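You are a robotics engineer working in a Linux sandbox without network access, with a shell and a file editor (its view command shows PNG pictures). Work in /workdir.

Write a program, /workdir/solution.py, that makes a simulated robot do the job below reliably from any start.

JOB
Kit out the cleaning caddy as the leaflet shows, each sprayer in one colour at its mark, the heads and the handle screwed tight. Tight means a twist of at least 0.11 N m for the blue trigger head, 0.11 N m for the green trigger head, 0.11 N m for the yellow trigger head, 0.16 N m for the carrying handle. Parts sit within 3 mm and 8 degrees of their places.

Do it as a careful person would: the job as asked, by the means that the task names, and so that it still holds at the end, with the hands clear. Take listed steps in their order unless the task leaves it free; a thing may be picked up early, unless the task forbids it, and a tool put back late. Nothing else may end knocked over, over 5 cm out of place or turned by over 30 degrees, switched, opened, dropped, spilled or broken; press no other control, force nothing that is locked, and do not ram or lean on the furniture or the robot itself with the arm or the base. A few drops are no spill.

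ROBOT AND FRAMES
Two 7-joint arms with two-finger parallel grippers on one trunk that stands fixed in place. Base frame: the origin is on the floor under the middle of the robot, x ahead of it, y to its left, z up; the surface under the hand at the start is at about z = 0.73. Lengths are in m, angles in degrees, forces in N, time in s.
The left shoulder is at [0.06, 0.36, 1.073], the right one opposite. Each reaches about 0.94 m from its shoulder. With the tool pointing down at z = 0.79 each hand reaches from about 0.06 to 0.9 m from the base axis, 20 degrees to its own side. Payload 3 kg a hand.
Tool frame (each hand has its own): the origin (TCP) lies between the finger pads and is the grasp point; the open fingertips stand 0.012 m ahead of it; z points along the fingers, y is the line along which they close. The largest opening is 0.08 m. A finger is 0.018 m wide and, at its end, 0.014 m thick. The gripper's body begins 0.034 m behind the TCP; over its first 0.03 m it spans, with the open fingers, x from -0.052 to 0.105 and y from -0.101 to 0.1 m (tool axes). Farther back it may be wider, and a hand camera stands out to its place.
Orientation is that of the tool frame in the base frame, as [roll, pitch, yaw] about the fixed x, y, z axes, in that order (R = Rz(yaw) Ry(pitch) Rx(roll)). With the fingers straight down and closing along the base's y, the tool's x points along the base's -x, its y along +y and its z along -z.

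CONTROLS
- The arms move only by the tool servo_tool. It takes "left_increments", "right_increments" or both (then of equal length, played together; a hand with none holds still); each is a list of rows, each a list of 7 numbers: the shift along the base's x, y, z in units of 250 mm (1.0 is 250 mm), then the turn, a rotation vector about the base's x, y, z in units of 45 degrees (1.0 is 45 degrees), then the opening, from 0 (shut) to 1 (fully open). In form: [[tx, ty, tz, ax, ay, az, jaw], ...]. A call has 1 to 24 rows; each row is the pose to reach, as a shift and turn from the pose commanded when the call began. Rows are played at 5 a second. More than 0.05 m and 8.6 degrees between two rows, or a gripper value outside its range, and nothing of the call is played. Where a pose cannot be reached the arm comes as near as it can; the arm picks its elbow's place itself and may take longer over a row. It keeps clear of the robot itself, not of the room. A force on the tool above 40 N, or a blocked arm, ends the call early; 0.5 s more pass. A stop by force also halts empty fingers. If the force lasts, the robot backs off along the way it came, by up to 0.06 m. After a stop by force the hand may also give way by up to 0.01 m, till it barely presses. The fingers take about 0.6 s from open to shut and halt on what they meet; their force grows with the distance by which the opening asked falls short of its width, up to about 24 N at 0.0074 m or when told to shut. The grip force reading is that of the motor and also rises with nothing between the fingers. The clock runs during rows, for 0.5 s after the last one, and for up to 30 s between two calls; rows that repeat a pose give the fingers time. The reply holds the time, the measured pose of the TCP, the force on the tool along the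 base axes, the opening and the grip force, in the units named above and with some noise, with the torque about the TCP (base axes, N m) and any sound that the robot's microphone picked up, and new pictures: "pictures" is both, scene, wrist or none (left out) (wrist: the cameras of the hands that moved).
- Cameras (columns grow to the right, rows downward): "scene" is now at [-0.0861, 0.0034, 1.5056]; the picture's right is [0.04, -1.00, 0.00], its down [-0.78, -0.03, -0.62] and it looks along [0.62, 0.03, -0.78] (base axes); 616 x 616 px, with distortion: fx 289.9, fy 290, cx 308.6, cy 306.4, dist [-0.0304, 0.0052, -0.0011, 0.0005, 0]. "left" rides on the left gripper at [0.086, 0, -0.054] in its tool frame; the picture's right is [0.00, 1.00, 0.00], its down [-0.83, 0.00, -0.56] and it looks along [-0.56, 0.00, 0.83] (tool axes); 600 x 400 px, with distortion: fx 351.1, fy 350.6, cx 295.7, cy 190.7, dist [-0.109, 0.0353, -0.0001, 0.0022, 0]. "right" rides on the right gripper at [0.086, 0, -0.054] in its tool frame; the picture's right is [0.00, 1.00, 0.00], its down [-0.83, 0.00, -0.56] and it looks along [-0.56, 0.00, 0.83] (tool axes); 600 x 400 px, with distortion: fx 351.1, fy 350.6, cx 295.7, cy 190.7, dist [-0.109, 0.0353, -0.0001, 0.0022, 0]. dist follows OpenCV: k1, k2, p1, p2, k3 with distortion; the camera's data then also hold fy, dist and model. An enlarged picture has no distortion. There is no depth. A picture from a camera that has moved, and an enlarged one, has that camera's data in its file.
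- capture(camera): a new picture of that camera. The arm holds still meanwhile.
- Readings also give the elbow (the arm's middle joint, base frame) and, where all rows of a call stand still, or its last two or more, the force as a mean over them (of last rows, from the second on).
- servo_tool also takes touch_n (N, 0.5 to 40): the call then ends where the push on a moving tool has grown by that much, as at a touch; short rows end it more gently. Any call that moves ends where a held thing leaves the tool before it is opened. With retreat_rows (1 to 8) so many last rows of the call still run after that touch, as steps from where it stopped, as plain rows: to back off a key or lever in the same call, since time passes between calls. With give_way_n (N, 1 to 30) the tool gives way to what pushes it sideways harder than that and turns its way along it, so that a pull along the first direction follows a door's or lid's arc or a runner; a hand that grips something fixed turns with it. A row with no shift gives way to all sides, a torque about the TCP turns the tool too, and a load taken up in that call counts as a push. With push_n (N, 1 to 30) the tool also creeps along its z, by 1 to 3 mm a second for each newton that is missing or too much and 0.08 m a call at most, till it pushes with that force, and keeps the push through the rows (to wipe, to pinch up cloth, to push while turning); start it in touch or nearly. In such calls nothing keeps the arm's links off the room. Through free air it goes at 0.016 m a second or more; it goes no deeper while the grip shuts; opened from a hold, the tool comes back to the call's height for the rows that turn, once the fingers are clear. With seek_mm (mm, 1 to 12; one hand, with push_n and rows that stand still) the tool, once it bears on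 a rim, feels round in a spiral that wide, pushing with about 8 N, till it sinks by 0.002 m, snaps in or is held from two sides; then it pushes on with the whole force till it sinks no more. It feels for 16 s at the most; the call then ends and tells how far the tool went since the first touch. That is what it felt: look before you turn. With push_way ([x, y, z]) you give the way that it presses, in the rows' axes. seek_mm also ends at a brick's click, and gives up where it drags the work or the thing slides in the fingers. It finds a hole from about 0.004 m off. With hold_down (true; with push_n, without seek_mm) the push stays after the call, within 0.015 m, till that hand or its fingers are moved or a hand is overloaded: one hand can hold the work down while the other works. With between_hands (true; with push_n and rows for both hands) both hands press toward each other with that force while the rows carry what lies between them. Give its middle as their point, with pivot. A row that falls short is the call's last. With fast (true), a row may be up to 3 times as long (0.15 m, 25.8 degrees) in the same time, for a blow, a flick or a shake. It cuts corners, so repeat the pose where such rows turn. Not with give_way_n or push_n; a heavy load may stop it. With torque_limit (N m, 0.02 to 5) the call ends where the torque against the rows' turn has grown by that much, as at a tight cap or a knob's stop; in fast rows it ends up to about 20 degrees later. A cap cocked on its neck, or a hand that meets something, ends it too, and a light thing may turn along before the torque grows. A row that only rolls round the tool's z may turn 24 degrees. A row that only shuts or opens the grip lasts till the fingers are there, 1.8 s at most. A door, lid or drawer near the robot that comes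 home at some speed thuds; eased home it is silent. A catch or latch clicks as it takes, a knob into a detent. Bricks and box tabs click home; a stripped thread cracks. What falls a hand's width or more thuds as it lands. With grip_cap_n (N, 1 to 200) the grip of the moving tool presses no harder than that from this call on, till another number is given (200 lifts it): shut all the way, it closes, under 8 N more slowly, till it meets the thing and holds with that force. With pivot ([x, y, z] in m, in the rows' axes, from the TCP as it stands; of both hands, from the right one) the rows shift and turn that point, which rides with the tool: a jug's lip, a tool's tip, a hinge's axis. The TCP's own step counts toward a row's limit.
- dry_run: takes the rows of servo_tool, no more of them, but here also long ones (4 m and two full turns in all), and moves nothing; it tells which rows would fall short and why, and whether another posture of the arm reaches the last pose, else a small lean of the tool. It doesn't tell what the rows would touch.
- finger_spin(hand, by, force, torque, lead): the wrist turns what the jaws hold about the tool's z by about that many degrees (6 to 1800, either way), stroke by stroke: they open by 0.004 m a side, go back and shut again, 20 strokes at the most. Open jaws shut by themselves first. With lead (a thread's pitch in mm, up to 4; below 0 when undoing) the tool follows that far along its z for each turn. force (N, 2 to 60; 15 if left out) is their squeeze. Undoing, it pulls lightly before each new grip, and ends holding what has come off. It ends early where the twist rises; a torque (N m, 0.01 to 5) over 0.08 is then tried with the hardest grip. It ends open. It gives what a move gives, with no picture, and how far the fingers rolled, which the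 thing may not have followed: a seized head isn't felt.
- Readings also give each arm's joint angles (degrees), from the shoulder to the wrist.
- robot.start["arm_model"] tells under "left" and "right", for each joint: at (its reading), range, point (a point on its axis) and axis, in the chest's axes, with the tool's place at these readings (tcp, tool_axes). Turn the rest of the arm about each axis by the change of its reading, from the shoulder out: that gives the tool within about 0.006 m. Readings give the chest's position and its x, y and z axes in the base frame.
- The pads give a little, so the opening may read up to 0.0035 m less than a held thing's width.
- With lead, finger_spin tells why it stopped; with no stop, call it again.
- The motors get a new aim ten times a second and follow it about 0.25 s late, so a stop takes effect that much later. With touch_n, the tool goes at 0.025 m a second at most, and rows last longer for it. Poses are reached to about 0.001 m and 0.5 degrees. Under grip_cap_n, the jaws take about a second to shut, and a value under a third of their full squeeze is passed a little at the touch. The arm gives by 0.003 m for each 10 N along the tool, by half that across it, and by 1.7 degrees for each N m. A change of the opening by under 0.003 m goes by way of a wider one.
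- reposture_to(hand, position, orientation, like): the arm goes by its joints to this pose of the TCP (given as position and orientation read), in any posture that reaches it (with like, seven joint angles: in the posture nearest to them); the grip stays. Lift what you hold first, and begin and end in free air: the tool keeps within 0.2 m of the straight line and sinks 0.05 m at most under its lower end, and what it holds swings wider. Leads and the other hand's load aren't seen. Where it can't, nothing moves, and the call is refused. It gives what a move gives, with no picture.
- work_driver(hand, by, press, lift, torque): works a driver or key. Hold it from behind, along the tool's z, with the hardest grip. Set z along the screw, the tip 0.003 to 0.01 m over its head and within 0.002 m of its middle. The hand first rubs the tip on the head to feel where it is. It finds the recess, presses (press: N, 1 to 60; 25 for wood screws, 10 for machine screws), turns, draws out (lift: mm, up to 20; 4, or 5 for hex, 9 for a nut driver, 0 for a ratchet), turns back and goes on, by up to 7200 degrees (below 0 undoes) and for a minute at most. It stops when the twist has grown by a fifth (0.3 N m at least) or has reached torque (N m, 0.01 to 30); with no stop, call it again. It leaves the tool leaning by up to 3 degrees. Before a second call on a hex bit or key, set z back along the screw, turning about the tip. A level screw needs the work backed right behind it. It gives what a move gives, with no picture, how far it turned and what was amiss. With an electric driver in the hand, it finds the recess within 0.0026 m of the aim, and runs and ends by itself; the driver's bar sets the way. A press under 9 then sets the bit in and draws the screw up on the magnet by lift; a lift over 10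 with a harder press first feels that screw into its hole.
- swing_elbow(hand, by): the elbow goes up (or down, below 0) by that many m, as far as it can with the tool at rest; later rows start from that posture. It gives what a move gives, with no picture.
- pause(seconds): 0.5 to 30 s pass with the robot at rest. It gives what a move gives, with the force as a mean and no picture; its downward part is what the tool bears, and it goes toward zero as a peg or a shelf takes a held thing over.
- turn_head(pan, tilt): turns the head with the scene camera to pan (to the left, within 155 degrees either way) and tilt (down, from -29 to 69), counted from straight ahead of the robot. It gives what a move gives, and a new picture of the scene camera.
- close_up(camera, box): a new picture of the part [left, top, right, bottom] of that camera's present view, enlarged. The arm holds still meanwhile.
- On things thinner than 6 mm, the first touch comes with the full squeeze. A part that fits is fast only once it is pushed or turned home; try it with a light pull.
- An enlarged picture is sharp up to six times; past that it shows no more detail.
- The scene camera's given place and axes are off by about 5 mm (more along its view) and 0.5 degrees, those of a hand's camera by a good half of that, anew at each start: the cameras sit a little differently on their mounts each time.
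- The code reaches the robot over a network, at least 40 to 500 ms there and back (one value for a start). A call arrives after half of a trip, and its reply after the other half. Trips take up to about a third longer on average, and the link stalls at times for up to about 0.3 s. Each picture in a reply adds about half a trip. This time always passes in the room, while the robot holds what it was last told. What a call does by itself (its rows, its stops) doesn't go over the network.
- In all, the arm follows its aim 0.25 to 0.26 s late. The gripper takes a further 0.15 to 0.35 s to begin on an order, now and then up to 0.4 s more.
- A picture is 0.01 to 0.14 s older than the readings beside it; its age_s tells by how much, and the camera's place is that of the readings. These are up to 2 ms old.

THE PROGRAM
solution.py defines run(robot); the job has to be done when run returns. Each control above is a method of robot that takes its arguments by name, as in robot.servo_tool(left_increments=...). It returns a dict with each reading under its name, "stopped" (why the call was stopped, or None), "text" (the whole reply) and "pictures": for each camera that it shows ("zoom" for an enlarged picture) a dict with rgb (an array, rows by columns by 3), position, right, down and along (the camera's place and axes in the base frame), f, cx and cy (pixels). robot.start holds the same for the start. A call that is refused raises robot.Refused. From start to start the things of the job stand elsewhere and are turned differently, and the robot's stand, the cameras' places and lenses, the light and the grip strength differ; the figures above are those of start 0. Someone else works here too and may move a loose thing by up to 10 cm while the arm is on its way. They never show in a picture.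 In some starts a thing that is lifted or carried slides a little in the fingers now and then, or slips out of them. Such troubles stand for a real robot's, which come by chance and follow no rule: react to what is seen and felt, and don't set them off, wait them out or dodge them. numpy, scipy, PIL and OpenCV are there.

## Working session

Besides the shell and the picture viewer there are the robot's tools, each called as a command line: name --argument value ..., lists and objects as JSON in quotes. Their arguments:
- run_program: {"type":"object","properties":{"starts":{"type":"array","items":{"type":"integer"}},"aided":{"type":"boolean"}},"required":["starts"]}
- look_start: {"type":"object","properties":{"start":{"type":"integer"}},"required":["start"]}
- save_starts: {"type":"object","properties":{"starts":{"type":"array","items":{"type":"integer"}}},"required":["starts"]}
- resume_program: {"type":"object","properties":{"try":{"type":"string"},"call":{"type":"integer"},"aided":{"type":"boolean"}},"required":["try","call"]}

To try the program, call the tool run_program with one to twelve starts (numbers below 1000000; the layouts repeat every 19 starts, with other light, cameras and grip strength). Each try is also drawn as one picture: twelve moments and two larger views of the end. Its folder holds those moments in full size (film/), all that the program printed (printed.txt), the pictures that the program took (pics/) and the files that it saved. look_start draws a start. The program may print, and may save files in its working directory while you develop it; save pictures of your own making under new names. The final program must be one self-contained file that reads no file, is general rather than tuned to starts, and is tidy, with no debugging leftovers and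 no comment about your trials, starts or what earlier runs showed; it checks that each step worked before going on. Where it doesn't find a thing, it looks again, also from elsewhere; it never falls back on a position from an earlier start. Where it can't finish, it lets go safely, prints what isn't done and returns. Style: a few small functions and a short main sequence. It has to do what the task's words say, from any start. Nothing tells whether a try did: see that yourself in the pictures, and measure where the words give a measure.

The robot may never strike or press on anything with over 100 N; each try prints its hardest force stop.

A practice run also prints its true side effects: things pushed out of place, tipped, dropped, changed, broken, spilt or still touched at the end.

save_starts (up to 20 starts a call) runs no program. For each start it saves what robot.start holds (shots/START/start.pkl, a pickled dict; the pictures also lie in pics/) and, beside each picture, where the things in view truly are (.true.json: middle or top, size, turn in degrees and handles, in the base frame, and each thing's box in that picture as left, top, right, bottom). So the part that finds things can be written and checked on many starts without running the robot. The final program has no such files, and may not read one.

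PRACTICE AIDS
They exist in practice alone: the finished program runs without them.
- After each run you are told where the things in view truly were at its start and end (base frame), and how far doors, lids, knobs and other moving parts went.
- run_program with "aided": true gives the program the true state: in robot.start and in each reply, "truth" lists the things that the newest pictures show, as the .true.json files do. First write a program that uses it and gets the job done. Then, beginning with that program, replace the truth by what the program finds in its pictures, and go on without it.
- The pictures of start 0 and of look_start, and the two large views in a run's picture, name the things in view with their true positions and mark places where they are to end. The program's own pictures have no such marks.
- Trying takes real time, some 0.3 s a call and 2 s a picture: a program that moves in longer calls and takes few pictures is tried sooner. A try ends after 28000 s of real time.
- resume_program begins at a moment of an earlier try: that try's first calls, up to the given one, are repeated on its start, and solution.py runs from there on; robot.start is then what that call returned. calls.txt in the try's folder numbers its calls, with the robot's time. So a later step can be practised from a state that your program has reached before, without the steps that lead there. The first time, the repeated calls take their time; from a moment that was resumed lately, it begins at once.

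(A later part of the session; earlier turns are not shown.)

run_program --starts '[2,14,15,16,17,18]'

```text
start 2: the program ran to its end; ended at 852 s after 245 calls; force stops 0; side effects: none; picture: runs/019_start2/film.png
truly, at the start (base frame, m): cleaning caddy middle [0.516, -0.039, 0.751], turned -100.0 degrees; blue-banded bottle middle [0.357, 0.102, 0.782], turned 84.0 degrees; blue neck ring middle [0.421, 0.345, 0.734], turned 96.0 degrees; dip tube middle [0.513, 0.284, 0.797], turned -91.0 degrees; green-banded bottle middle [0.681, 0.135, 0.782], turned 67.0 degrees; green neck ring middle [0.309, 0.348, 0.734], turned -97.0 degrees; dip tube middle [0.512, 0.234, 0.797], turned -91.0 degrees; yellow-banded bottle middle [0.361, 0.022, 0.782], turned -144.0 degrees; yellow neck ring middle [0.522, 0.405, 0.734], turned -144.0 degrees; dip tube middle [0.511, 0.184, 0.797], turned -91.0 degrees; pumice block middle [0.366, -0.275, 0.748], turned -47.0 degrees; round scrubbing brush middle [0.326, -0.162, 0.76], turned 108.0 degrees; small orange funnel middle [0.459, -0.425, 0.759], turned 83.0 degrees; blue trigger head middle [0.324, -0.375, 0.756], turned 143.0 degrees; green trigger head middle [0.338, -0.466, 0.756], turned 156.0 degrees; yellow trigger head middle [0.452, -0.276, 0.756], turned -25.0 degrees
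truly, at the end (base frame, m): cleaning caddy middle [0.516, -0.04, 0.751], turned -99.0 degrees; blue-banded bottle middle [0.571, 0.053, 0.79], turned 78.0 degrees; blue neck ring middle [0.571, 0.053, 0.82], turned 97.0 degrees; green-banded bottle middle [0.555, -0.046, 0.79], turned 78.0 degrees; yellow-banded bottle middle [0.539, -0.145, 0.79], turned 168.0 degrees; yellow neck ring middle [0.539, -0.144, 0.82], turned -137.0 degrees; pumice block middle [0.493, 0.066, 0.756], turned 81.0 degrees; round scrubbing brush middle [0.459, -0.141, 0.768], turned -4.0 degrees; small orange funnel middle [0.44, -0.32, 0.759], turned 84.0 degrees; blue trigger head middle [0.573, 0.061, 0.854], turned -101.0 degrees; green trigger head middle [0.557, -0.038, 0.854], turned -100.0 degrees; yellow trigger head middle [0.54, -0.136, 0.854], turned -100.0 degrees; carrying handle middle [0.491, -0.035, 0.838], turned 76.0 degrees; tube rack middle [0.512, 0.267, 0.783], turned -91.0 degrees
Setback: the yellow bottle is not between the fingers.
Setback: the pumice has moved.
Setback: the arm fell short.
Setback: the arm fell short.
Setback: the arm fell short.
Setback: the arm fell short.
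Setback: the arm fell short.
Stopped: too many setbacks. Not done: funnel.

start 14: the program ran to its end; ended at 555 s after 165 calls; force stops 7, the hardest at 40 N; side effects: caddy head green is still touched; picture: runs/019_start14/film.png
truly, at the start (base frame, m): cleaning caddy middle [0.532, -0.072, 0.751], turned -89.0 degrees; blue-banded bottle middle [0.329, 0.278, 0.782], turned 8.0 degrees; blue neck ring middle [0.38, -0.038, 0.734], turned 153.0 degrees; dip tube middle [0.58, 0.289, 0.797], turned -95.0 degrees; green-banded bottle middle [0.387, 0.413, 0.782], turned 109.0 degrees; green neck ring middle [0.666, 0.01, 0.734], turned 38.0 degrees; dip tube middle [0.576, 0.239, 0.797], turned -95.0 degrees; yellow-banded bottle middle [0.73, 0.385, 0.782], turned 26.0 degrees; yellow neck ring middle [0.343, 0.094, 0.734], turned 114.0 degrees; dip tube middle [0.572, 0.189, 0.797], turned -95.0 degrees; pumice block middle [0.7, -0.267, 0.748], turned 169.0 degrees; round scrubbing brush middle [0.496, -0.502, 0.76], turned 163.0 degrees; small orange funnel middle [0.674, -0.347, 0.759], turned -85.0 degrees; blue trigger head middle [0.445, -0.383, 0.756], turned -48.0 degrees; green trigger head middle [0.333, -0.493, 0.756], turned 121.0 degrees; yellow trigger head middle [0.435, -0.286, 0.756], turned -162.0 degrees
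truly, at the end (base frame, m): cleaning caddy middle [0.532, -0.072, 0.751], turned -89.0 degrees; blue-banded bottle middle [0.571, 0.028, 0.79], turned -2.0 degrees; blue neck ring middle [0.571, 0.028, 0.82], turned 149.0 degrees; dip tube middle [0.572, -0.172, 0.803], turned -92.0 degrees; green-banded bottle middle [0.489, -0.507, 1.025], turned 47.0 degrees; green neck ring middle [0.486, -0.513, 1.054], turned -10.0 degrees; dip tube middle [0.487, -0.51, 1.037], turned -136.0 degrees; yellow-banded bottle middle [0.573, -0.172, 0.79], turned -2.0 degrees; yellow neck ring middle [0.572, -0.172, 0.82], turned 115.0 degrees; pumice block middle [0.7, -0.267, 0.748], turned 169.0 degrees; round scrubbing brush middle [0.496, -0.502, 0.76], turned 163.0 degrees; small orange funnel middle [0.674, -0.347, 0.759], turned -85.0 degrees; blue trigger head middle [0.571, 0.037, 0.854], turned -91.0 degrees; green trigger head middle [0.486, -0.513, 1.095], turned -120.0 degrees; yellow trigger head middle [0.573, -0.163, 0.854], turned -93.0 degrees; carrying handle middle [0.578, -0.337, 0.807], turned 76.0 degrees
Setback: the green trigger head cannot be lined up.
Setback: stopped in row 14 (right hand): the force on the tool passed its limit at 40 N (the readings are from after the stop); the commanded pose is now the measured one.
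Setback: stopped in row 7 (right hand): the force on the tool passed its limit at 40 N (the readings are from after the stop); the commanded pose is now the measured one.
Setback: stopped in row 8 (right hand): the force on the tool passed its limit at 40 N (the readings are from after the stop); the commanded pose is now the measured one.
Setback: stopped in row 7 (right hand): the force on the tool passed its limit at 40 N (the readings are from after the stop); the commanded pose is now the measured one.
Setback: stopped in row 8 (right hand): the force on the tool passed its limit at 40 N (the readings are from after the stop); the commanded pose is now the measured one.
Setback: stopped in row 8 (right hand): the force on the tool passed its limit at 40 N (the readings are from after the stop); the commanded pose is now the measured one.
Setback: stopped in row 8 (right hand): the force on the tool passed its limit at 40 N (the readings are from after the stop); the commanded pose is now the measured one.
Stopped: too many setbacks. Not done: green trigger head, handle, brush, pumice, funnel.

start 15: the program ran to its end; ended at 364 s after 115 calls; force stops 9, the hardest at 79 N; side effects: caddy head green is still touched; picture: runs/019_start15/film.png
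truly, at the start (base frame, m): cleaning caddy middle [0.467, -0.018, 0.751], turned -160.0 degrees; blue-banded bottle middle [0.543, 0.167, 0.782], turned 74.0 degrees; blue neck ring middle [0.403, 0.323, 0.734], turned 180.0 degrees; dip tube middle [0.54, 0.35, 0.797], turned -90.0 degrees; green-banded bottle middle [0.368, 0.526, 0.782], turned 105.0 degrees; green neck ring middle [0.341, 0.2, 0.734], turned -41.0 degrees; dip tube middle [0.54, 0.3, 0.797], turned -90.0 degrees; yellow-banded bottle middle [0.416, 0.233, 0.782], turned -133.0 degrees; yellow neck ring middle [0.679, 0.237, 0.734], turned -59.0 degrees; dip tube middle [0.54, 0.25, 0.797], turned -90.0 degrees; pumice block middle [0.481, -0.33, 0.748], turned -156.0 degrees; round scrubbing brush middle [0.49, -0.207, 0.76], turned -129.0 degrees; small orange funnel middle [0.66, -0.387, 0.759], turned -7.0 degrees; blue trigger head middle [0.302, -0.332, 0.756], turned 50.0 degrees; green trigger head middle [0.432, -0.42, 0.756], turned -30.0 degrees; yellow trigger head middle [0.371, -0.217, 0.756], turned 100.0 degrees
truly, at the end (base frame, m): cleaning caddy middle [0.467, -0.018, 0.751], turned -160.0 degrees; blue-banded bottle middle [0.573, -0.022, 0.79], turned 20.0 degrees; blue neck ring middle [0.574, -0.021, 0.82], turned -175.0 degrees; dip tube middle [0.388, -0.09, 0.803], turned -83.0 degrees; green-banded bottle middle [0.475, -0.526, 1.023], turned 145.0 degrees; green neck ring middle [0.477, -0.523, 1.053], turned -6.0 degrees; dip tube middle [0.476, -0.524, 1.036], turned -53.0 degrees; yellow-banded bottle middle [0.387, -0.089, 0.79], turned -160.0 degrees; yellow neck ring middle [0.387, -0.089, 0.82], turned -71.0 degrees; dip tube middle [0.574, -0.023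, 0.803], turned -85.0 degrees; pumice block middle [0.481, -0.33, 0.748], turned -156.0 degrees; round scrubbing brush middle [0.49, -0.207, 0.76], turned -129.0 degrees; small orange funnel middle [0.66, -0.387, 0.759], turned -7.0 degrees; blue trigger head middle [0.302, -0.332, 0.756], turned 50.0 degrees; green trigger head middle [0.483, -0.513, 1.093], turned -120.0 degrees; yellow trigger head middle [0.371, -0.217, 0.756], turned 100.0 degrees
Setback: the yellow neck ring has moved.
Setback: the yellow neck ring has moved.
Setback: the green trigger head cannot be lined up.
Setback: stopped in row 17 (right hand): the force on the tool passed its limit at 48 N (the readings are from after the stop); the commanded pose is now the measured one.
Setback: stopped in row 8 (right hand): the force on the tool passed its limit at 79 N (the readings are from after the stop); the commanded pose is now the measured one.
Setback: stopped in row 7 (right hand): the force on the tool passed its limit at 40 N (the readings are from after the stop); the commanded pose is now the measured one.
Setback: stopped in row 8 (right hand): the force on the tool passed its limit at 49 N (the readings are from after the stop); the commanded pose is now the measured one.
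Setback: stopped in row 8 (right hand): the force on the tool passed its limit at 40 N (the readings are from after the stop); the commanded pose is now the measured one.
Setback: stopped in row 7 (right hand): the force on the tool passed its limit at 40 N (the readings are from after the stop); the commanded pose is now the measured one.
Setback: stopped in row 8 (right hand): the force on the tool passed its limit at 52 N (the readings are from after the stop); the commanded pose is now the measured one.
Setback: stopped in row 8 (right hand): the force on the tool passed its limit at 40 N (the readings are from after the stop); the commanded pose is now the measured one.
Setback: stopped in row 8 (right hand): the force on the tool passed its limit at 61 N (the readings are from after the stop); the commanded pose is now the measured one.
Stopped: too many setbacks. Not done: blue trigger head, green trigger head, yellow trigger head, handle, brush, pumice, funnel.

start 16: the program ran to its end; ended at 463 s after 135 calls; force stops 0; side effects: none; picture: runs/019_start16/film.png
truly, at the start (base frame, m): cleaning caddy middle [0.586, -0.078, 0.751], turned -66.0 degrees; blue-banded bottle middle [0.36, 0.168, 0.782], turned 109.0 degrees; blue neck ring middle [0.404, 0.008, 0.734], turned -169.0 degrees; dip tube middle [0.64, 0.25, 0.797], turned -90.0 degrees; green-banded bottle middle [0.527, 0.342, 0.782], turned -96.0 degrees; green neck ring middle [0.39, -0.091, 0.734], turned -95.0 degrees; dip tube middle [0.64, 0.2, 0.797], turned -90.0 degrees; yellow-banded bottle middle [0.48, 0.192, 0.782], turned -28.0 degrees; yellow neck ring middle [0.387, 0.257, 0.734], turned 132.0 degrees; dip tube middle [0.64, 0.15, 0.797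], turned -90.0 degrees; pumice block middle [0.601, -0.458, 0.748], turned -180.0 degrees; round scrubbing brush middle [0.758, -0.465, 0.76], turned -100.0 degrees; small orange funnel middle [0.572, -0.297, 0.759], turned -9.0 degrees; blue trigger head middle [0.514, -0.36, 0.756], turned 0.0 degrees; green trigger head middle [0.409, -0.449, 0.756], turned -135.0 degrees; yellow trigger head middle [0.365, -0.187, 0.756], turned 84.0 degrees
truly, at the end (base frame, m): cleaning caddy middle [0.586, -0.078, 0.751], turned -66.0 degrees; blue-banded bottle middle [0.581, 0.03, 0.79], turned 112.0 degrees; blue neck ring middle [0.581, 0.03, 0.82], turned -176.0 degrees; dip tube middle [0.663, -0.152, 0.803], turned -81.0 degrees; green-banded bottle middle [0.622, -0.061, 0.79], turned -156.0 degrees; green neck ring middle [0.621, -0.061, 0.82], turned -100.0 degrees; dip tube middle [0.622, -0.062, 0.803], turned -78.0 degrees; yellow-banded bottle middle [0.663, -0.153, 0.79], turned -66.0 degrees; yellow neck ring middle [0.663, -0.153, 0.82], turned 124.0 degrees; dip tube middle [0.581, 0.029, 0.803], turned -99.0 degrees; pumice block middle [0.601, -0.458, 0.748], turned -180.0 degrees; round scrubbing brush middle [0.758, -0.465, 0.76], turned -100.0 degrees; small orange funnel middle [0.572, -0.297, 0.759], turned -9.0 degrees; blue trigger head middle [0.578, 0.037, 0.854], turned -65.0 degrees; green trigger head middle [0.619, -0.129, 0.791], turned 99.0 degrees; yellow trigger head middle [0.365, -0.187, 0.756], turned 84.0 degrees
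Setback: stopped in row 20 (right hand): the held thing left the tool; the commanded pose is now the measured one.
Stopped: the green trigger head is nowhere to be seen. Not done: green trigger head, yellow trigger head, handle, brush, pumice, funnel.

start 17: the program ran to its end; ended at 174 s after 53 calls; force stops 0; side effects: none; picture: runs/019_start17/film.png
truly, at the start (base frame, m): cleaning caddy middle [0.445, -0.054, 0.751], turned 108.0 degrees; blue-banded bottle middle [0.337, 0.396, 0.782], turned -116.0 degrees; blue neck ring middle [0.457, 0.246, 0.734], turned 136.0 degrees; dip tube middle [0.582, 0.289, 0.797], turned -88.0 degrees; green-banded bottle middle [0.674, 0.175, 0.782], turned -153.0 degrees; green neck ring middle [0.355, 0.244, 0.734], turned -86.0 degrees; dip tube middle [0.584, 0.239, 0.797], turned -88.0 degrees; yellow-banded bottle middle [0.636, 0.057, 0.782], turned -41.0 degrees; yellow neck ring middle [0.342, 0.171, 0.734], turned -69.0 degrees; dip tube middle [0.586, 0.189, 0.797], turned -88.0 degrees; pumice block middle [0.623, -0.323, 0.748], turned 27.0 degrees; round scrubbing brush middle [0.531, -0.287, 0.76], turned -41.0 degrees; small orange funnel middle [0.708, -0.421, 0.759], turned -46.0 degrees; blue trigger head middle [0.412, -0.373, 0.756], turned -14.0 degrees; green trigger head middle [0.348, -0.457, 0.756], turned -153.0 degrees; yellow trigger head middle [0.423, -0.297, 0.756], turned -158.0 degrees
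truly, at the end (base frame, m): cleaning caddy middle [0.445, -0.054, 0.751], turned 108.0 degrees; blue-banded bottle middle [0.438, -0.161, 0.79], turned -161.0 degrees; blue neck ring middle [0.457, 0.246, 0.734], turned 136.0 degrees; dip tube middle [0.582, 0.289, 0.797], turned -88.0 degrees; green-banded bottle middle [0.739, 0.279, 0.752], turned 120.0 degrees; green neck ring middle [0.355, 0.244, 0.734], turned -86.0 degrees; dip tube middle [0.584, 0.239, 0.797], turned -88.0 degrees; yellow-banded bottle middle [0.636, 0.057, 0.782], turned -41.0 degrees; yellow neck ring middle [0.342, 0.171, 0.734], turned -69.0 degrees; dip tube middle [0.586, 0.189, 0.797], turned -88.0 degrees; pumice block middle [0.623, -0.323, 0.748], turned 27.0 degrees; round scrubbing brush middle [0.531, -0.287, 0.76], turned -41.0 degrees; small orange funnel middle [0.708, -0.421, 0.759], turned -46.0 degrees; blue trigger head middle [0.412, -0.373, 0.756], turned -14.0 degrees; green trigger head middle [0.348, -0.457, 0.756], turned -153.0 degrees; yellow trigger head middle [0.423, -0.297, 0.756], turned -158.0 degrees
Setback: stopped in row 9 (left hand): the held thing left the tool; the commanded pose is now the measured one.
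Stopped: the green bottle is nowhere to be seen. Not done: green bottle, yellow bottle, blue neck ring, green neck ring, yellow neck ring, dip tube of the blue bottle, dip tube of the green bottle, dip tube of the yellow bottle, blue trigger head, green trigger head, yellow trigger head, handle, brush, pumice, funnel.

start 18: the program ran to its end; ended at 867 s after 286 calls; force stops 0; side effects: none; picture: runs/019_start18/film.png
truly, at the start (base frame, m): cleaning caddy middle [0.439, -0.086, 0.751], turned -85.0 degrees; blue-banded bottle middle [0.614, 0.002, 0.782], turned 65.0 degrees; blue neck ring middle [0.392, 0.229, 0.734], turned -75.0 degrees; dip tube middle [0.496, 0.287, 0.797], turned -74.0 degrees; green-banded bottle middle [0.343, 0.167, 0.782], turned 83.0 degrees; green neck ring middle [0.303, 0.265, 0.734], turned -155.0 degrees; dip tube middle [0.51, 0.239, 0.797], turned -74.0 degrees; yellow-banded bottle middle [0.286, -0.084, 0.782], turned 161.0 degrees; yellow neck ring middle [0.294, 0.044, 0.734], turned 128.0 degrees; dip tube middle [0.523, 0.191, 0.797], turned -74.0 degrees; pumice block middle [0.437, -0.402, 0.748], turned -119.0 degrees; round scrubbing brush middle [0.657, -0.481, 0.76], turned 31.0 degrees; small orange funnel middle [0.528, -0.426, 0.759], turned 18.0 degrees; blue trigger head middle [0.276, -0.299, 0.756], turned 10.0 degrees; green trigger head middle [0.359, -0.396, 0.756], turned 94.0 degrees; yellow trigger head middle [0.447, -0.316, 0.756], turned 152.0 degrees
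truly, at the end (base frame, m): cleaning caddy middle [0.437, -0.086, 0.751], turned -85.0 degrees; blue-banded bottle middle [0.469, 0.017, 0.79], turned 92.0 degrees; blue neck ring middle [0.469, 0.016, 0.82], turned -74.0 degrees; dip tube middle [0.485, -0.182, 0.803], turned -73.0 degrees; green-banded bottle middle [0.477, -0.083, 0.79], turned 92.0 degrees; green neck ring middle [0.477, -0.083, 0.82], turned -165.0 degrees; dip tube middle [0.477, -0.083, 0.803], turned -76.0 degrees; yellow-banded bottle middle [0.486, -0.182, 0.79], turned -178.0 degrees; yellow neck ring middle [0.485, -0.182, 0.82], turned 126.0 degrees; pumice block middle [0.36, -0.404, 0.748], turned -90.0 degrees; round scrubbing brush middle [0.408, -0.199, 0.768], turned 18.0 degrees; small orange funnel middle [0.528, -0.426, 0.759], turned 18.0 degrees; blue trigger head middle [0.468, 0.025, 0.854], turned -86.0 degrees; green trigger head middle [0.477, -0.074, 0.854], turned -87.0 degrees; yellow trigger head middle [0.485, -0.174, 0.854], turned -88.0 degrees; carrying handle middle [0.413, -0.088, 0.838], turned 90.0 degrees
Setback: the green neck ring has moved.
Setback: the green neck ring has moved.
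Setback: the arm fell short.
Setback: the arm fell short.
Setback: the arm fell short.
Setback: the arm fell short.
Setback: the arm fell short.
Setback: the arm fell short.
Setback: the arm fell short.
Setback: the arm fell short.
Stopped: too many setbacks. Not done: pumice, funnel.
```

```bash
cd /workdir; ls; ls runs | tail -30; wc src/*; cat build.sh; cat src/a_shapes.py
```

```text
build.sh
dev
pics
runs
shots
solution.py
src
src_old1
start0
012_start6
013_start1
013_start10
013_start11
013_start12
013_start13
013_start2
013_start3
013_start4
013_start5
013_start7
013_start8
013_start9
014_start10
014_start12
015_start12
016_start0
016_start10
016_start12
017_start1
017_start12
018_start0
018_start1
018_start3
019_start14
019_start15
019_start16
019_start17
019_start18
019_start2
  286  1418 11553 src/a_shapes.py
  288  1864 14753 src/b_vision.py
  195  1194  9865 src/c_arm.py
  262  1682 13651 src/d_cell.py
  366  1983 16526 src/e_work.py
   84   637  5259 src/z_debug.py
 1481  8778 71607 total
#!/bin/bash
cd /workdir
cat src/a_shapes.py src/b_vision.py src/c_arm.py src/d_cell.py src/e_work.py src/z_debug.py > solution.py
if [ -n "$1" ]; then echo "RESUME = ('$1', $2)" >> solution.py; fi
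python -m pyflakes solution.py 2>/dev/null | grep -v "redefinition\|multiple imports"; python -c "import solution"
"""Kit out the cleaning caddy: bottles, neck rings, dip tubes, trigger heads, handle, accessories.

Every thing is modelled as a few convex solids. The same models serve to find it in the
pictures (by colour, then by its edges) and to keep the hands clear of it. Models are written
in mm about the middle of the thing's foot; all else is in m, degrees and the base frame.
"""
import itertools
from collections import namedtuple
from functools import lru_cache

import cv2
import numpy as np
from scipy.spatial import ConvexHull
from scipy.spatial.distance import cdist
from scipy.spatial.transform import Rotation

TABLE = 0.73
UP = np.array([0.0, 0.0, 1.0])
COLOURS = ("blue", "green", "yellow")


class Trouble(Exception):
    """A step did not work out, and may be tried again."""


class Impasse(Exception):
    """The job cannot be finished."""


# ---------------------------------------------------------------- geometry

def frame(position=(0, 0, 0), yaw=0.0, axes=None):
    pose = np.eye(4)
    cos, sin = np.cos(np.radians(yaw)), np.sin(np.radians(yaw))
    pose[:3, :3] = [[cos, -sin, 0], [sin, cos, 0], [0, 0, 1]] if axes is None else axes
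    pose[:3, 3] = position
    return pose


def nudge(change):
    """The frame of a small shift (mm) and turn (degrees)."""
    return frame(change[:3] / 1000, axes=cv2.Rodrigues(np.radians(change[3:6]))[0])


def carry(pose, points):
    return points @ pose[:3, :3].T + pose[:3, 3]


def unit(v):
    return v / (np.linalg.norm(v, axis=-1, keepdims=True) + 1e-12)


def wrap(angle, period=360):
    return (angle + period / 2) % period - period / 2


def yaw_of(pose):
    return np.degrees(np.arctan2(pose[1, 0], pose[0, 0]))


def tilt_of(pose):
    return np.degrees(np.arccos(np.clip(pose[2, 2], -1, 1)))


class Solid:
    """A convex piece of one colour. A flat one is a mark or an opening in a surface."""

    def __init__(self, colour, corners):
        self.colour = colour
        self.corners = np.array(corners, float) / 1000
        self.flat = np.ptp(self.corners, axis=0).min() < 3e-4
        self.hull = ConvexHull(self.corners)
        self.planes = np.unique(self.hull.equations.round(6), axis=0)

    def distance(self, points):
        return (points @ self.planes[:, :3].T + self.planes[:, 3]).max(-1)

    def gap(self, points):
        """How far the nearest of the points is, told up to 0.035 m."""
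        for axis, (low, high) in enumerate(zip(self.corners.min(0) - 0.035, self.corners.max(0) + 0.035)):
            points = points[(points[:, axis] > low) & (points[:, axis] < high)]
        return self.distance(points).min(initial=0.035)

    def hides(self, eye, points):
        """Which points lie behind this piece, seen from the eye."""
        start = self.planes[:, :3] @ eye + self.planes[:, 3] + 2e-4
        rate = (points - eye) @ self.planes[:, :3].T + 1e-12
        reach = -start / rate
        enter = np.where(rate < 0, reach, 0).max(1)
        return enter < np.where(rate > 0, reach, 1).min(1).clip(max=1)

    def edges(self, spacing):
        """Rows of: a point on an edge, the edge's direction, the normals of its two faces."""
        normals, rows = self.hull.equations[:, :3], []
        for face, (corners, beside) in enumerate(zip(self.hull.simplices, self.hull.neighbors)):
            for k, other in enumerate(beside):
                a, b = self.corners[np.delete(corners, k)]
                length = np.linalg.norm(b - a)
                if other > face and normals[face] @ normals[other] < 0.9999 and length > 5e-4:
                    count = int(length / spacing) + 1
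                    rows += [[a + (b - a) * (i + 0.5) / count, (b - a) / length,
                              normals[face], normals[other]] for i in range(count)]
        return np.array(rows)

    def skin(self, spacing):
        """Points spread over the surface, and their normals."""
        faces = self.corners[self.hull.simplices]
        area = np.linalg.norm(np.cross(faces[:, 1] - faces[:, 0], faces[:, 2] - faces[:, 0]), axis=1)
        count = max(12, int(area.sum() / 2 / spacing ** 2))
        which = np.searchsorted(np.cumsum(area), (np.arange(count) + 0.5) / count * area.sum())
        mix = np.random.default_rng(0).dirichlet([1, 1, 1], count)
        return np.einsum("nk,nkd->nd", mix, faces[which]), self.hull.equations[which, :3]


def lathe(*profile, at=(0, 0), sides=32):
    """Corners of a body of revolution, from (radius, height) pairs."""
    turn = np.arange(sides) * 2 * np.pi / sides
    return np.array([[at[0] + r * np.cos(a), at[1] + r * np.sin(a), z] for r, z in profile for a in turn])


def box(x, y, z):
    return np.array(list(itertools.product(x, y, z)), float)


def square(width, depth, z, at=(0, 0), radius=0):
    """Corners of an upright box with rounded upright edges."""
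    corners = [(at[0] + i * (width / 2 - radius), at[1] + j * (depth / 2 - radius))
               for i in (-1, 1) for j in (-1, 1)]
    return np.vstack([lathe(*[(radius, h) for h in z], at=c, sides=16 if radius else 1) for c in corners])


def level(corners, height):
    """Lay an upright body down along x, at this height."""
    return corners[:, [2, 0, 1]] + [0, 0, height]


class Shape:
    """A thing's solids, with sample points on its edges and on its outer surface."""

    def __init__(self, *pieces, period=0, yaws=None):
        self.solids = [Solid(*piece) for piece in pieces]
        self.period = period  # the turn after which it looks the same; 0 for a round thing
        self.yaws = yaws or (0, period)
        self.corners = np.vstack([s.corners for s in self.solids])
        self.top = self.corners[:, 2].max()
        self.radius = np.linalg.norm(self.corners[:, :2], axis=1).max()
        self.leeway = np.clip(1.7 / self.radius, 14, 45) if period else 0  # how far off a first guess at its turn may be
        size = np.linalg.norm(np.ptp(self.corners, axis=0))
        self.edges = np.vstack([s.edges(size / 40) for s in self.solids])
        self.skin = {}
        for solid in self.solids:
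            points, normals = solid.skin(np.clip(size / 25, 0.002, 0.009))
            bare = np.all([s.distance(points + 1e-4 * normals) > 0 for s in self.solids], axis=0)
            self.skin.setdefault(solid.colour, []).extend(zip(points[bare], normals[bare]))
        self.skin = {colour: np.array(rows) for colour, rows in self.skin.items() if rows}
        self.cloud = np.vstack([self.edges[:, 0]] + [rows[:, 0] for rows in self.skin.values()])


# ---------------------------------------------------------------- the things

SOCKETS = {"blue": (-100, 40), "green": (0, 40), "yellow": (100, 40)}
STUD, BOSS, BRUSH_POCKET, PUMICE_POCKET = (0, -25), (50, -47), (110, -40), (-100, -40)


def caddy_shape():
    top = (29.8, 29.95)
    return Shape(
        ("wood", square(300, 160, (0, 29.8))),
        *[(colour, square(40, 10, top, (x, 7))) for colour, (x, _) in SOCKETS.items()],
        *[(None, square(46, 46, top, at)) for at in SOCKETS.values()],
        (None, square(62, 37, top, PUMICE_POCKET)),
        (None, square(49, 49, top, BRUSH_POCKET)),
        (None, lathe((3.7, 30), (3.7, 41.3), (2.8, 42.2), at=STUD, sides=12)),
        (None, lathe((21.4, 30.4), (21.4, 34.5), (18.5, 37.5), at=BOSS)),
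        period=360)


def rack_shape():
    return Shape(
        ("wood", square(180, 76, (0, 6))),
        ("wood", square(160, 44, (100, 106))),
        *[("wood", square(8, 44, (6, 100), (x, 0))) for x in (-76, 76)],
        period=180)


def leaflet_shape():
    def sheet(corners, *depths):
        return [[0.495 * up + 0.869 * d - 75, y, 0.869 * up - 0.495 * d + 2] for y, up in corners for d in depths]

    return Shape(("print", sheet(itertools.product((-209, 209), (3, 305)), 0, 3)),
                 ("wood", sheet(itertools.product((-164, -38), (15, 83)), -0.5, 0)),
                 ("wood", sheet([(185, 245), (105, 232), (112, 200), (196, 218)], -0.5, 0)),
                 period=360, yaws=(-40, 40))


def bottle_shape(colour):
    return Shape(
        (colour, square(44.7, 44.7, (33.2, 63), radius=8.6)),
        (None, np.vstack([square(44, 44, (0, 73.8), radius=8), square(37, 37, (78,), radius=5)])),
        ("white", lathe((13.7, 78), (13.7, 104))),
        (None, lathe((10.6, 104), (10.6, 104.15))),
        period=90)


def ring_shape(colour):
    return Shape((colour, lathe((19.1, 0), (19.1, 6.6), (18.7, 7))),
                 (None, lathe((14.1, 7), (14.1, 7.15))))


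def tube_shape():
    return Shape(("white", lathe((12.7, 90.5), (12.7, 92.2))),
                 ("white", lathe((6, 92.2), (6, 101.4), (5, 102.4))),
                 ("white", lathe((3.1, 0.4), (3.1, 90.5), sides=12)))


def head_shape(colour):
    side = np.array([(-32.8, 52.4), (8.3, 52.6), (22.7, 46.9), (25.1, 35.3), (12.4, 29.2), (-10, 29.3), (-32.8, 37.8)])
    middle = side.mean(0)
    body = [[x, y, z] for y, size in ((8.4, 1), (9.3, 0.93), (-8.4, 1), (-9.3, 0.93))
            for x, z in middle + (side - middle) * [0.5 + size / 2, size]]
    return Shape(
        (colour, body),
        (colour, lathe((17, 0), (17, 17.5), (15.5, 19))),
        (colour, lathe((10.6, 19), (10.6, 29.3))),
        ("white", level(lathe((7.2, -32.8), (7.2, -40.9), (5.2, -42.9), sides=16), 45.5)),
        (None, [[x, y, z] for x, z in ((-29.3, 37), (-22.6, 35), (-37.3, 10.5), (-31.2, 8.5)) for y in (-4.9, 4.9)]),
        period=360)


def handle_shape():
    return Shape(("black", level(lathe((6.7, -40), (8.7, -38), (8.7, 38), (6.7, 40), sides=24), 146.5)),
                 ("black", lathe((6.6, 12), (6.6, 140), sides=24)),
                 ("black", lathe((20, 0), (20, 10), (12, 12))),
                 period=180)


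def funnel_shape():
    return Shape(("orange", lathe((25, 0), (25.2, 11.3), (6.3, 36.4))),
                 ("orange", lathe((6.3, 35), (6, 58.2))),
                 (None, lathe((3.7, 58.2), (3.7, 58.35))))


def brush_shape():
    return Shape(("wood", lathe((23.2, 20.2), (23.2, 30.5), (21, 33))),
                 ("wood", lathe((10.8, 33), (10.8, 46))),
                 ("wood", lathe((10.8, 45), (15.8, 50.2), (15.8, 56.8), (14.6, 59.2), (7, 60.5))),
                 (None, lathe((22, 0), (23, 20.2))))


def pumice_shape():
    return Shape(("stone", np.vstack([square(59.8, 34.8, (2, 34.2), radius=2.7), square(55.6, 30.6, (0, 36.2), radius=1)])),
                 period=180)


class Thing:
    """A thing and where it is believed to be: in the room, or on what carries it."""

    def __init__(self, name, shape, place=None, carrier=None):
        self.name, self.shape, self.place, self.carrier = name, shape, place, carrier

    @property
    def pose(self):
        return self.place if self.carrier is None else self.carrier.pose @ self.place

    @pose.setter
    def pose(self, pose):
        self.place = pose if self.carrier is None else np.linalg.inv(self.carrier.pose) @ pose

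    def at(self, place, carrier=None):
        """The same thing, imagined elsewhere."""
        return Thing(self.name, self.shape, place, carrier)

    @property
    def ground(self):
        """The thing on the table that bears this one, or else the thing itself."""
        return self.carrier.ground if self.carrier else self

    def rest_on(self, carrier):
        pose = self.pose
        self.carrier = carrier
        self.pose = pose

    def hides(self, eye, points):
        back = np.linalg.inv(self.pose)
        eye, points = carry(back, eye), carry(back, points)
        return np.any([s.hides(eye, points) for s in self.shape.solids if not s.flat], axis=0)
```

```bash
cd /workdir; cat src/b_vision.py
```

```text
# ---------------------------------------------------------------- seeing

def ramp(value, low, high):
    return np.clip((value - low) / (high - low), 0, 1)


def closed(image, size):
    return cv2.morphologyEx(image, cv2.MORPH_CLOSE, np.ones((size, size), np.uint8))


def sample(image, pixels):
    batches = np.array_split(pixels.astype(np.float32), len(pixels) // 30000 + 1)
    return np.vstack([cv2.remap(image, batch, None, cv2.INTER_LINEAR) for batch in batches])


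class View:
    """A picture with its camera, and how well each of its pixels fits each colour."""

    def __init__(self, picture, mount=np.zeros(7), fingers=()):
        axes = np.array([picture[k] for k in ("right", "down", "along")]).T
        self.given = frame(picture["position"], axes=Rotation.from_matrix(axes).as_matrix())
        self.mount, self.fingers = mount, list(fingers)
        self.focal = np.array([picture["f"], picture.get("fy", picture["f"])])
        self.centre = np.array([picture["cx"], picture["cy"]])
        self.lens = picture.get("dist", np.zeros(5))
        rgb = cv2.GaussianBlur(picture["rgb"].astype(np.float32), (0, 0), 0.7)
        self.size = np.array(rgb.shape[1::-1])
        rgb /= self.table_colour(rgb)
        shade = np.log(rgb + 0.15)
        self.contrast = 2 * shade - shade.mean(2, keepdims=True)
        self.colours = self.sort_colours(rgb)

    @property
    def eye(self):
        return carry(self.given, self.mount[:3] / 1000)

    def pixels(self, points, mount=None):
        mount = self.mount if mount is None else mount
        camera = self.given @ nudge(mount)
        x, y, z = np.moveaxis((points - camera[:3, 3]) @ camera[:3, :3], -1, 0)
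        z = np.maximum(z, 1e-3) / (1 + mount[6] / 100)
        x, y = np.clip(x / z, -1.6, 1.6), np.clip(y / z, -1.6, 1.6)
        k1, k2, p1, p2, _ = self.lens
        r = x * x + y * y
        bulge = 1 + r * (k1 + k2 * r) + 2 * (p1 * y + p2 * x)
        return np.stack([x * bulge + p2 * r, y * bulge + p1 * r], -1) * self.focal + self.centre

    def inside(self, pixels):
        return ((pixels > 2) & (pixels < self.size - 3)).all(-1)

    def table_colour(self, rgb):
        """The colour of the grey table top, which serves as the white balance."""
        pixels = self.pixels(box(np.arange(0.2, 0.9, 0.01), np.arange(-0.6, 0.6, 0.01), [TABLE]))
        pixels = pixels[self.inside(pixels)].astype(int)
        seen = rgb[pixels[:, 1], pixels[:, 0]] if len(pixels) > 50 else rgb.reshape(-1, 3)[::50]
        purity = np.ptp(seen, axis=1) / (seen.max(1) + 1)
        return np.median(seen[purity <= max(0.27, np.percentile(purity, 15))], axis=0) + 1

    @staticmethod
    def sort_colours(rgb):
        hue, purity, value = cv2.split(cv2.cvtColor(rgb, cv2.COLOR_RGB2HSV))
        grey, lit = ramp(purity, 0.3, 0.18), ramp(value, 0.12, 0.25)
        speckle = np.sqrt(abs(cv2.cornerMinEigenVal(np.log(rgb.mean(2) + 0.1), 7))) + 1e-6
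        white, ink = ramp(value, 1.1, 1.3) * grey, closed(value, 7) > 1.16 * value + 0.02
        return {
            "blue": ramp(abs(hue - 218), 35, 20) * ramp(purity, 0.25, 0.45) * lit,
            "green": ramp(abs(hue - 142), 50, 30) * ramp(purity, 0.15, 0.35) * lit,
            "yellow": ramp(abs(hue - 49), 12, 9) * ramp(purity, 0.25, 0.45) * lit,
            "orange": ramp(abs(hue - 14), 11, 8) * ramp(purity, 0.4, 0.6),
            "wood": ramp(abs(hue - 31.5), 10, 7) * ramp(purity, 0.22, 0.38),
            "black": ramp(value, 0.7, 0.52) * ramp(purity, 0.4, 0.25),
            "white": white,
            "print": closed(ramp(cv2.blur(1.0 * ink, (25, 25)), 0.02, 0.08) * closed(white, 25), 61),
            "stone": ramp(speckle / np.median(speckle), 1.5, 3) * grey * ramp(abs(value - 0.9), 0.6, 0.45)}

    def cover(self, thing, margin):
        """The pixels that a thing takes up."""
        mask = np.zeros(self.size[::-1], np.uint8)
        for solid in thing.shape.solids:
            points = carry(thing.pose, np.vstack([solid.corners, solid.corners.mean(0)]))
            if ((points - self.eye) @ self.given[:3, 2]).min() > 0.01:
                cv2.fillConvexPoly(mask, cv2.convexHull(self.pixels(points).round().astype(np.int32)), 1)
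        return cv2.dilate(mask, np.ones((2 * margin + 1,) * 2, np.uint8)) > 0


def outline(view, thing, others):
    """The points of the thing's edges that show in this view, and the edges' directions."""
    pose = thing.pose
    points = carry(pose, thing.shape.edges[:, 0])
    along, face, other = np.moveaxis(thing.shape.edges[:, 1:] @ pose[:3, :3].T, 1, 0)
    towards = unit(view.eye - points)
    a, b = (face * towards).sum(1), (other * towards).sum(1)
    crease = (np.minimum(a, b) > 0.15) & ((face * other).sum(1) < 0.5)
    shows = ((a * b < 0) | crease) & view.inside(view.pixels(points))
    points, along, towards = points[shows], along[shows], towards[shows]
    outwards = unit(face + other)[shows]
    for blocker in [thing, *others, *view.fingers]:
        if len(points):
            shows = ~blocker.hides(view.eye, points + 3e-4 * outwards)
            points, along, outwards = points[shows], along[shows], outwards[shows]
    return points, along


def edge_profiles(view, points, along, steps):
    """The model points' pixels, the normals of their edges, and the contrast at steps along these."""
    pixels = view.pixels(points)
    across = unit(view.pixels(points + 1e-4 * along) - pixels)[:, ::-1] * [1, -1]
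    lines = pixels[:, None] + np.r_[steps[0] - 0.5, steps, steps[-1] + 0.5][:, None] * across[:, None]
    sideways = across[:, None, ::-1] * [1, -1]
    profile = sum(sample(view.contrast, lines + k * sideways) for k in (-1, 0, 1)) / 3
    return pixels, across, np.linalg.norm(profile[:, 2:] - profile[:, :-2], axis=2)


def nearest_edges(view, points, along, reach):
    """For each model point, the picture's edge within reach (px): its pixel, normal and strength."""
    steps = np.arange(-np.ceil(reach) - 1, np.ceil(reach) + 1.1, 0.5)
    pixels, across, slope = edge_profiles(view, points, along, steps)
    before, here, after, steps = slope[:, :-2], slope[:, 1:-1], slope[:, 2:], steps[1:-1]
    merit = np.sqrt(here) * ((here >= before) & (here > after)) * np.exp(-(steps / reach) ** 2)
    best = np.arange(len(points)), merit.argmax(1)
    bend = np.minimum(before[best] - 2 * here[best] + after[best], -1e-6)
    offset = steps[best[1]] + 0.25 * np.clip((before[best] - after[best]) / bend, -1, 1)
    return pixels + offset[:, None] * across, across, ramp(here[best], 0.015, 0.08) * (merit[best] > 0)


def snap(thing, views, others, limits, about=None):
    """Of many shifts within limits (mm, degrees), make the one that lays the most edges on edges."""
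    about = thing.pose if about is None else about
    steps, profiles = np.arange(-70, 70.1, 0.5), []
    for view in views:
        points, along = outline(view, thing, others)
        if len(points) > 8:
            points, along = points[::len(points) // 150 + 1], along[::len(points) // 150 + 1]
            pixels, across, slope = edge_profiles(view, points, along, steps)
            slopes = [((view.pixels(carry(about @ nudge(way) @ np.linalg.inv(about), points)) - pixels) * across).sum(1)
                      for way in np.eye(6)]
            profiles.append((np.array(slopes), ramp(slope, 0.015, 0.1)))
    tries, random = np.zeros((1, 6)), np.random.default_rng(0)
    for spread, blur in ((1, 4), (0.15, 2)) if profiles else ():
        tries = np.clip(np.resize(tries, (4000, 6)) + random.uniform(-spread, spread, (4000, 6)) * limits,
                        np.negative(limits), limits)
        score = 0
        for slopes, strength in profiles:
            index = np.clip(2 * (tries @ slopes - steps[0]) + 0.5, 0, len(steps) - 1).astype(int)
            score += cv2.GaussianBlur(strength, (4 * blur + 1, 1), blur)[np.arange(len(strength)), index].sum(1)
        tries = tries[np.argsort(-score)[:20]]
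    thing.pose = about @ nudge(tries[0]) @ np.linalg.inv(about) @ thing.pose


STANDING = (20, 20, 0, 0, 0, 20)
REACH = (5, 3, 2, 1.2, 0.8, 0.8)


def fit(thing, views, others, slack=STANDING, about=None, reach=REACH):
    """Shift the thing until its edges lie on those in the pictures; return the share that does.

    slack tells how far (mm, degrees) it may shift and turn in the frame about; seven more values
    let the camera's mount give as well. reach tells how far (mm) an edge is sought in each round.
    """
    start, about = thing.pose, thing.pose if about is None else about
    slack = np.r_[slack, np.zeros(13 - len(slack))]
    mount, change = views[0].mount, np.zeros(13)
    free = np.eye(13)[slack > 0] * slack

    def moved(by):
        return about @ nudge(by) @ np.linalg.inv(about) @ start

    def misses(by):
        return np.concatenate([
            ((view.pixels(carry(moved(by), points), view.mount + by[6:] - change[6:]) - pixels) * across).sum(1)
            for view, points, pixels, across, _, _ in matches])

    for span in reach:
        matches = []
        for view in views:
            points, along = outline(view, thing, others)
            if len(points) > 8:
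                within = max(1.5, span / 1000 * view.focal[0] / np.linalg.norm(points.mean(0) - view.eye))
                matches.append((view, carry(np.linalg.inv(thing.pose), points),
                                *nearest_edges(view, points, along, within), np.full(len(points), within)))
        if not matches:
            thing.pose = start
            return 0.0
        strength, within = (np.concatenate([m[k] for m in matches]) for k in (4, 5))
        miss, step = misses(change), np.zeros(len(free))
        slopes = np.array([misses(change + 1e-3 * way) - miss for way in free]).T * 1e3
        for _ in range(4):
            weight = strength / (1 + (3 * (miss + slopes @ step) / within) ** 2) / within ** 2
            step = -np.linalg.solve(slopes.T @ (weight[:, None] * slopes) + np.eye(len(free)),
                                    slopes.T @ (weight * miss) + change[slack > 0] / slack[slack > 0])
        change = change + step @ free
        thing.pose = moved(change)
        if slack[6:].any():
            for view in views:
                view.mount = mount + change[6:]
    return float(np.mean(strength * (abs(miss + slopes @ step) < 0.6 * within)))


def measure(thing, view, others, slack, limits, about=None, doubt=0.8):
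    """Fit the thing in one view; where that leaves doubt, also from the best shifts within limits."""
    rival = thing.at(thing.pose)
    quality = fit(thing, [view], others, slack, about)
    for _ in range(2):
        if quality < doubt:
            snap(rival, [view], others, limits, about)
            better = fit(rival, [view], others, slack, about)
            if better > quality + 0.07:
                thing.pose, quality = rival.pose, better
    return quality


def evidence(view, thing, others):
    """Per colour of the thing, a map from -1 (another colour) to 1; 0 where other things show."""
    free = np.ones(view.size[::-1], bool)
    for other in [*others, *view.fingers]:
        free &= ~view.cover(other, 3)
    return {c: (2 * view.colours[c] - 1) * free for c in thing.shape.skin if c}


def likeness(thing, view, maps, poses, halo=True):
    """How well the picture's colours fit the thing at each of these poses."""
    main = thing.shape.solids[0].colour
    axes, places = poses[:, :3, :3].transpose(0, 2, 1), poses[:, None, :3, 3]
    total = 0
    for colour, image in maps.items():
        skin = thing.shape.skin[colour]
        skin = skin[::len(skin) // (70 if colour == main else 12) + 1]
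        points = skin[:, 0] @ axes + places
        facing = np.maximum(((skin[:, 1] @ axes) * unit(view.eye - points)).sum(2), 0)
        share = 1 if len(maps) == 1 else 0.65 if colour == main else 0.35 / (len(maps) - 1)
        total += share * (facing * sample(image, view.pixels(points))).sum(1) / (facing.sum(1) + len(skin) / 20)
    if not halo:
        return total
    around = lathe((1.1 * thing.shape.radius + 0.006, thing.shape.skin[main][:, 0, 2].mean()), sides=12)
    return total - np.maximum(sample(maps[main], view.pixels(around @ axes + places)), 0).mean(1)


def upright_poses(rows):
    """Poses on the table from rows of x, y and yaw."""
    poses = np.tile(frame((0, 0, TABLE)), (len(rows), 1, 1))
    poses[:, :3, :3] = Rotation.from_euler("z", rows[:, 2:], degrees=True).as_matrix()
    poses[:, :2, 3] = rows[:, :2]
    return poses


def search(thing, views, others, area):
    """The likeliest few poses of the thing, standing on the table within area, each with its score."""
    shape, main = thing.shape, thing.shape.solids[0].colour
    step = np.clip(shape.radius / 6, 0.004, 0.02)
    turn = np.degrees(step / shape.radius) if shape.period else 0
    heights = TABLE + np.percentile(shape.skin[main][:, 0, 2], (10, 50, 90))
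    spots = box(np.arange(*area[0], step), np.arange(*area[1], step), heights).reshape(-1, 3, 3)
    maps, likely = [evidence(view, thing, others) for view in views], 0
    for view, image in zip(views, maps):
        pixels, present = view.pixels(spots), np.maximum(image[main], 0)
        width = int(0.6 * shape.radius * view.focal[0] / np.linalg.norm(view.eye - sighted(view))) * 2 + 1
        near = cv2.blur(present, (width, width)) - cv2.blur(present, (3 * width,) * 2)
        likely = likely + np.minimum(sample(near, pixels), 0.25).sum(1)
    spots = spots[np.argsort(-likely)[:400], 0, :2]

    def ranked(rows):
        score = np.zeros(len(rows))
        for view, image in zip(views, maps):
            middle = view.pixels(np.c_[rows[:, :2], np.full(len(rows), TABLE)])
            shows = np.flatnonzero((abs(middle - view.size / 2) < 0.7 * view.size).all(1))
            if len(shows):
                score[shows] += likeness(thing, view, image, upright_poses(rows[shows]))
        order = np.argsort(-score)
        return rows[order], score[order]

    yaws = np.arange(*shape.yaws, turn) if turn else [0]
    rows, _ = ranked(np.array([(*spot, yaw) for spot in spots for yaw in yaws]))
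    found = []
    while len(rows) and len(found) < 5:
        best = rows[:1]
        rows = rows[(abs(rows - best)[:, :2].max(1) > 1.5 * step) | (abs(wrap(rows[:, 2] - best[0, 2], shape.period or 1)) > 2.5 * turn)]
        for scale in (1 / 2, 1 / 2, 1 / 4, 1 / 8):
            best, score = ranked(best[0] + np.unique(box(*[(-1, 0, 1)] * 3) * [step, step, turn], axis=0) * scale)
        found.append((score[0], upright_poses(best)[0]))
    return sorted(found, key=lambda pair: -pair[0])


def sighted(view):
    """The point of the table in the middle of the picture."""
    along = view.given[:3, 2]
    return view.eye + along * (TABLE - view.eye[2]) / along[2]
```

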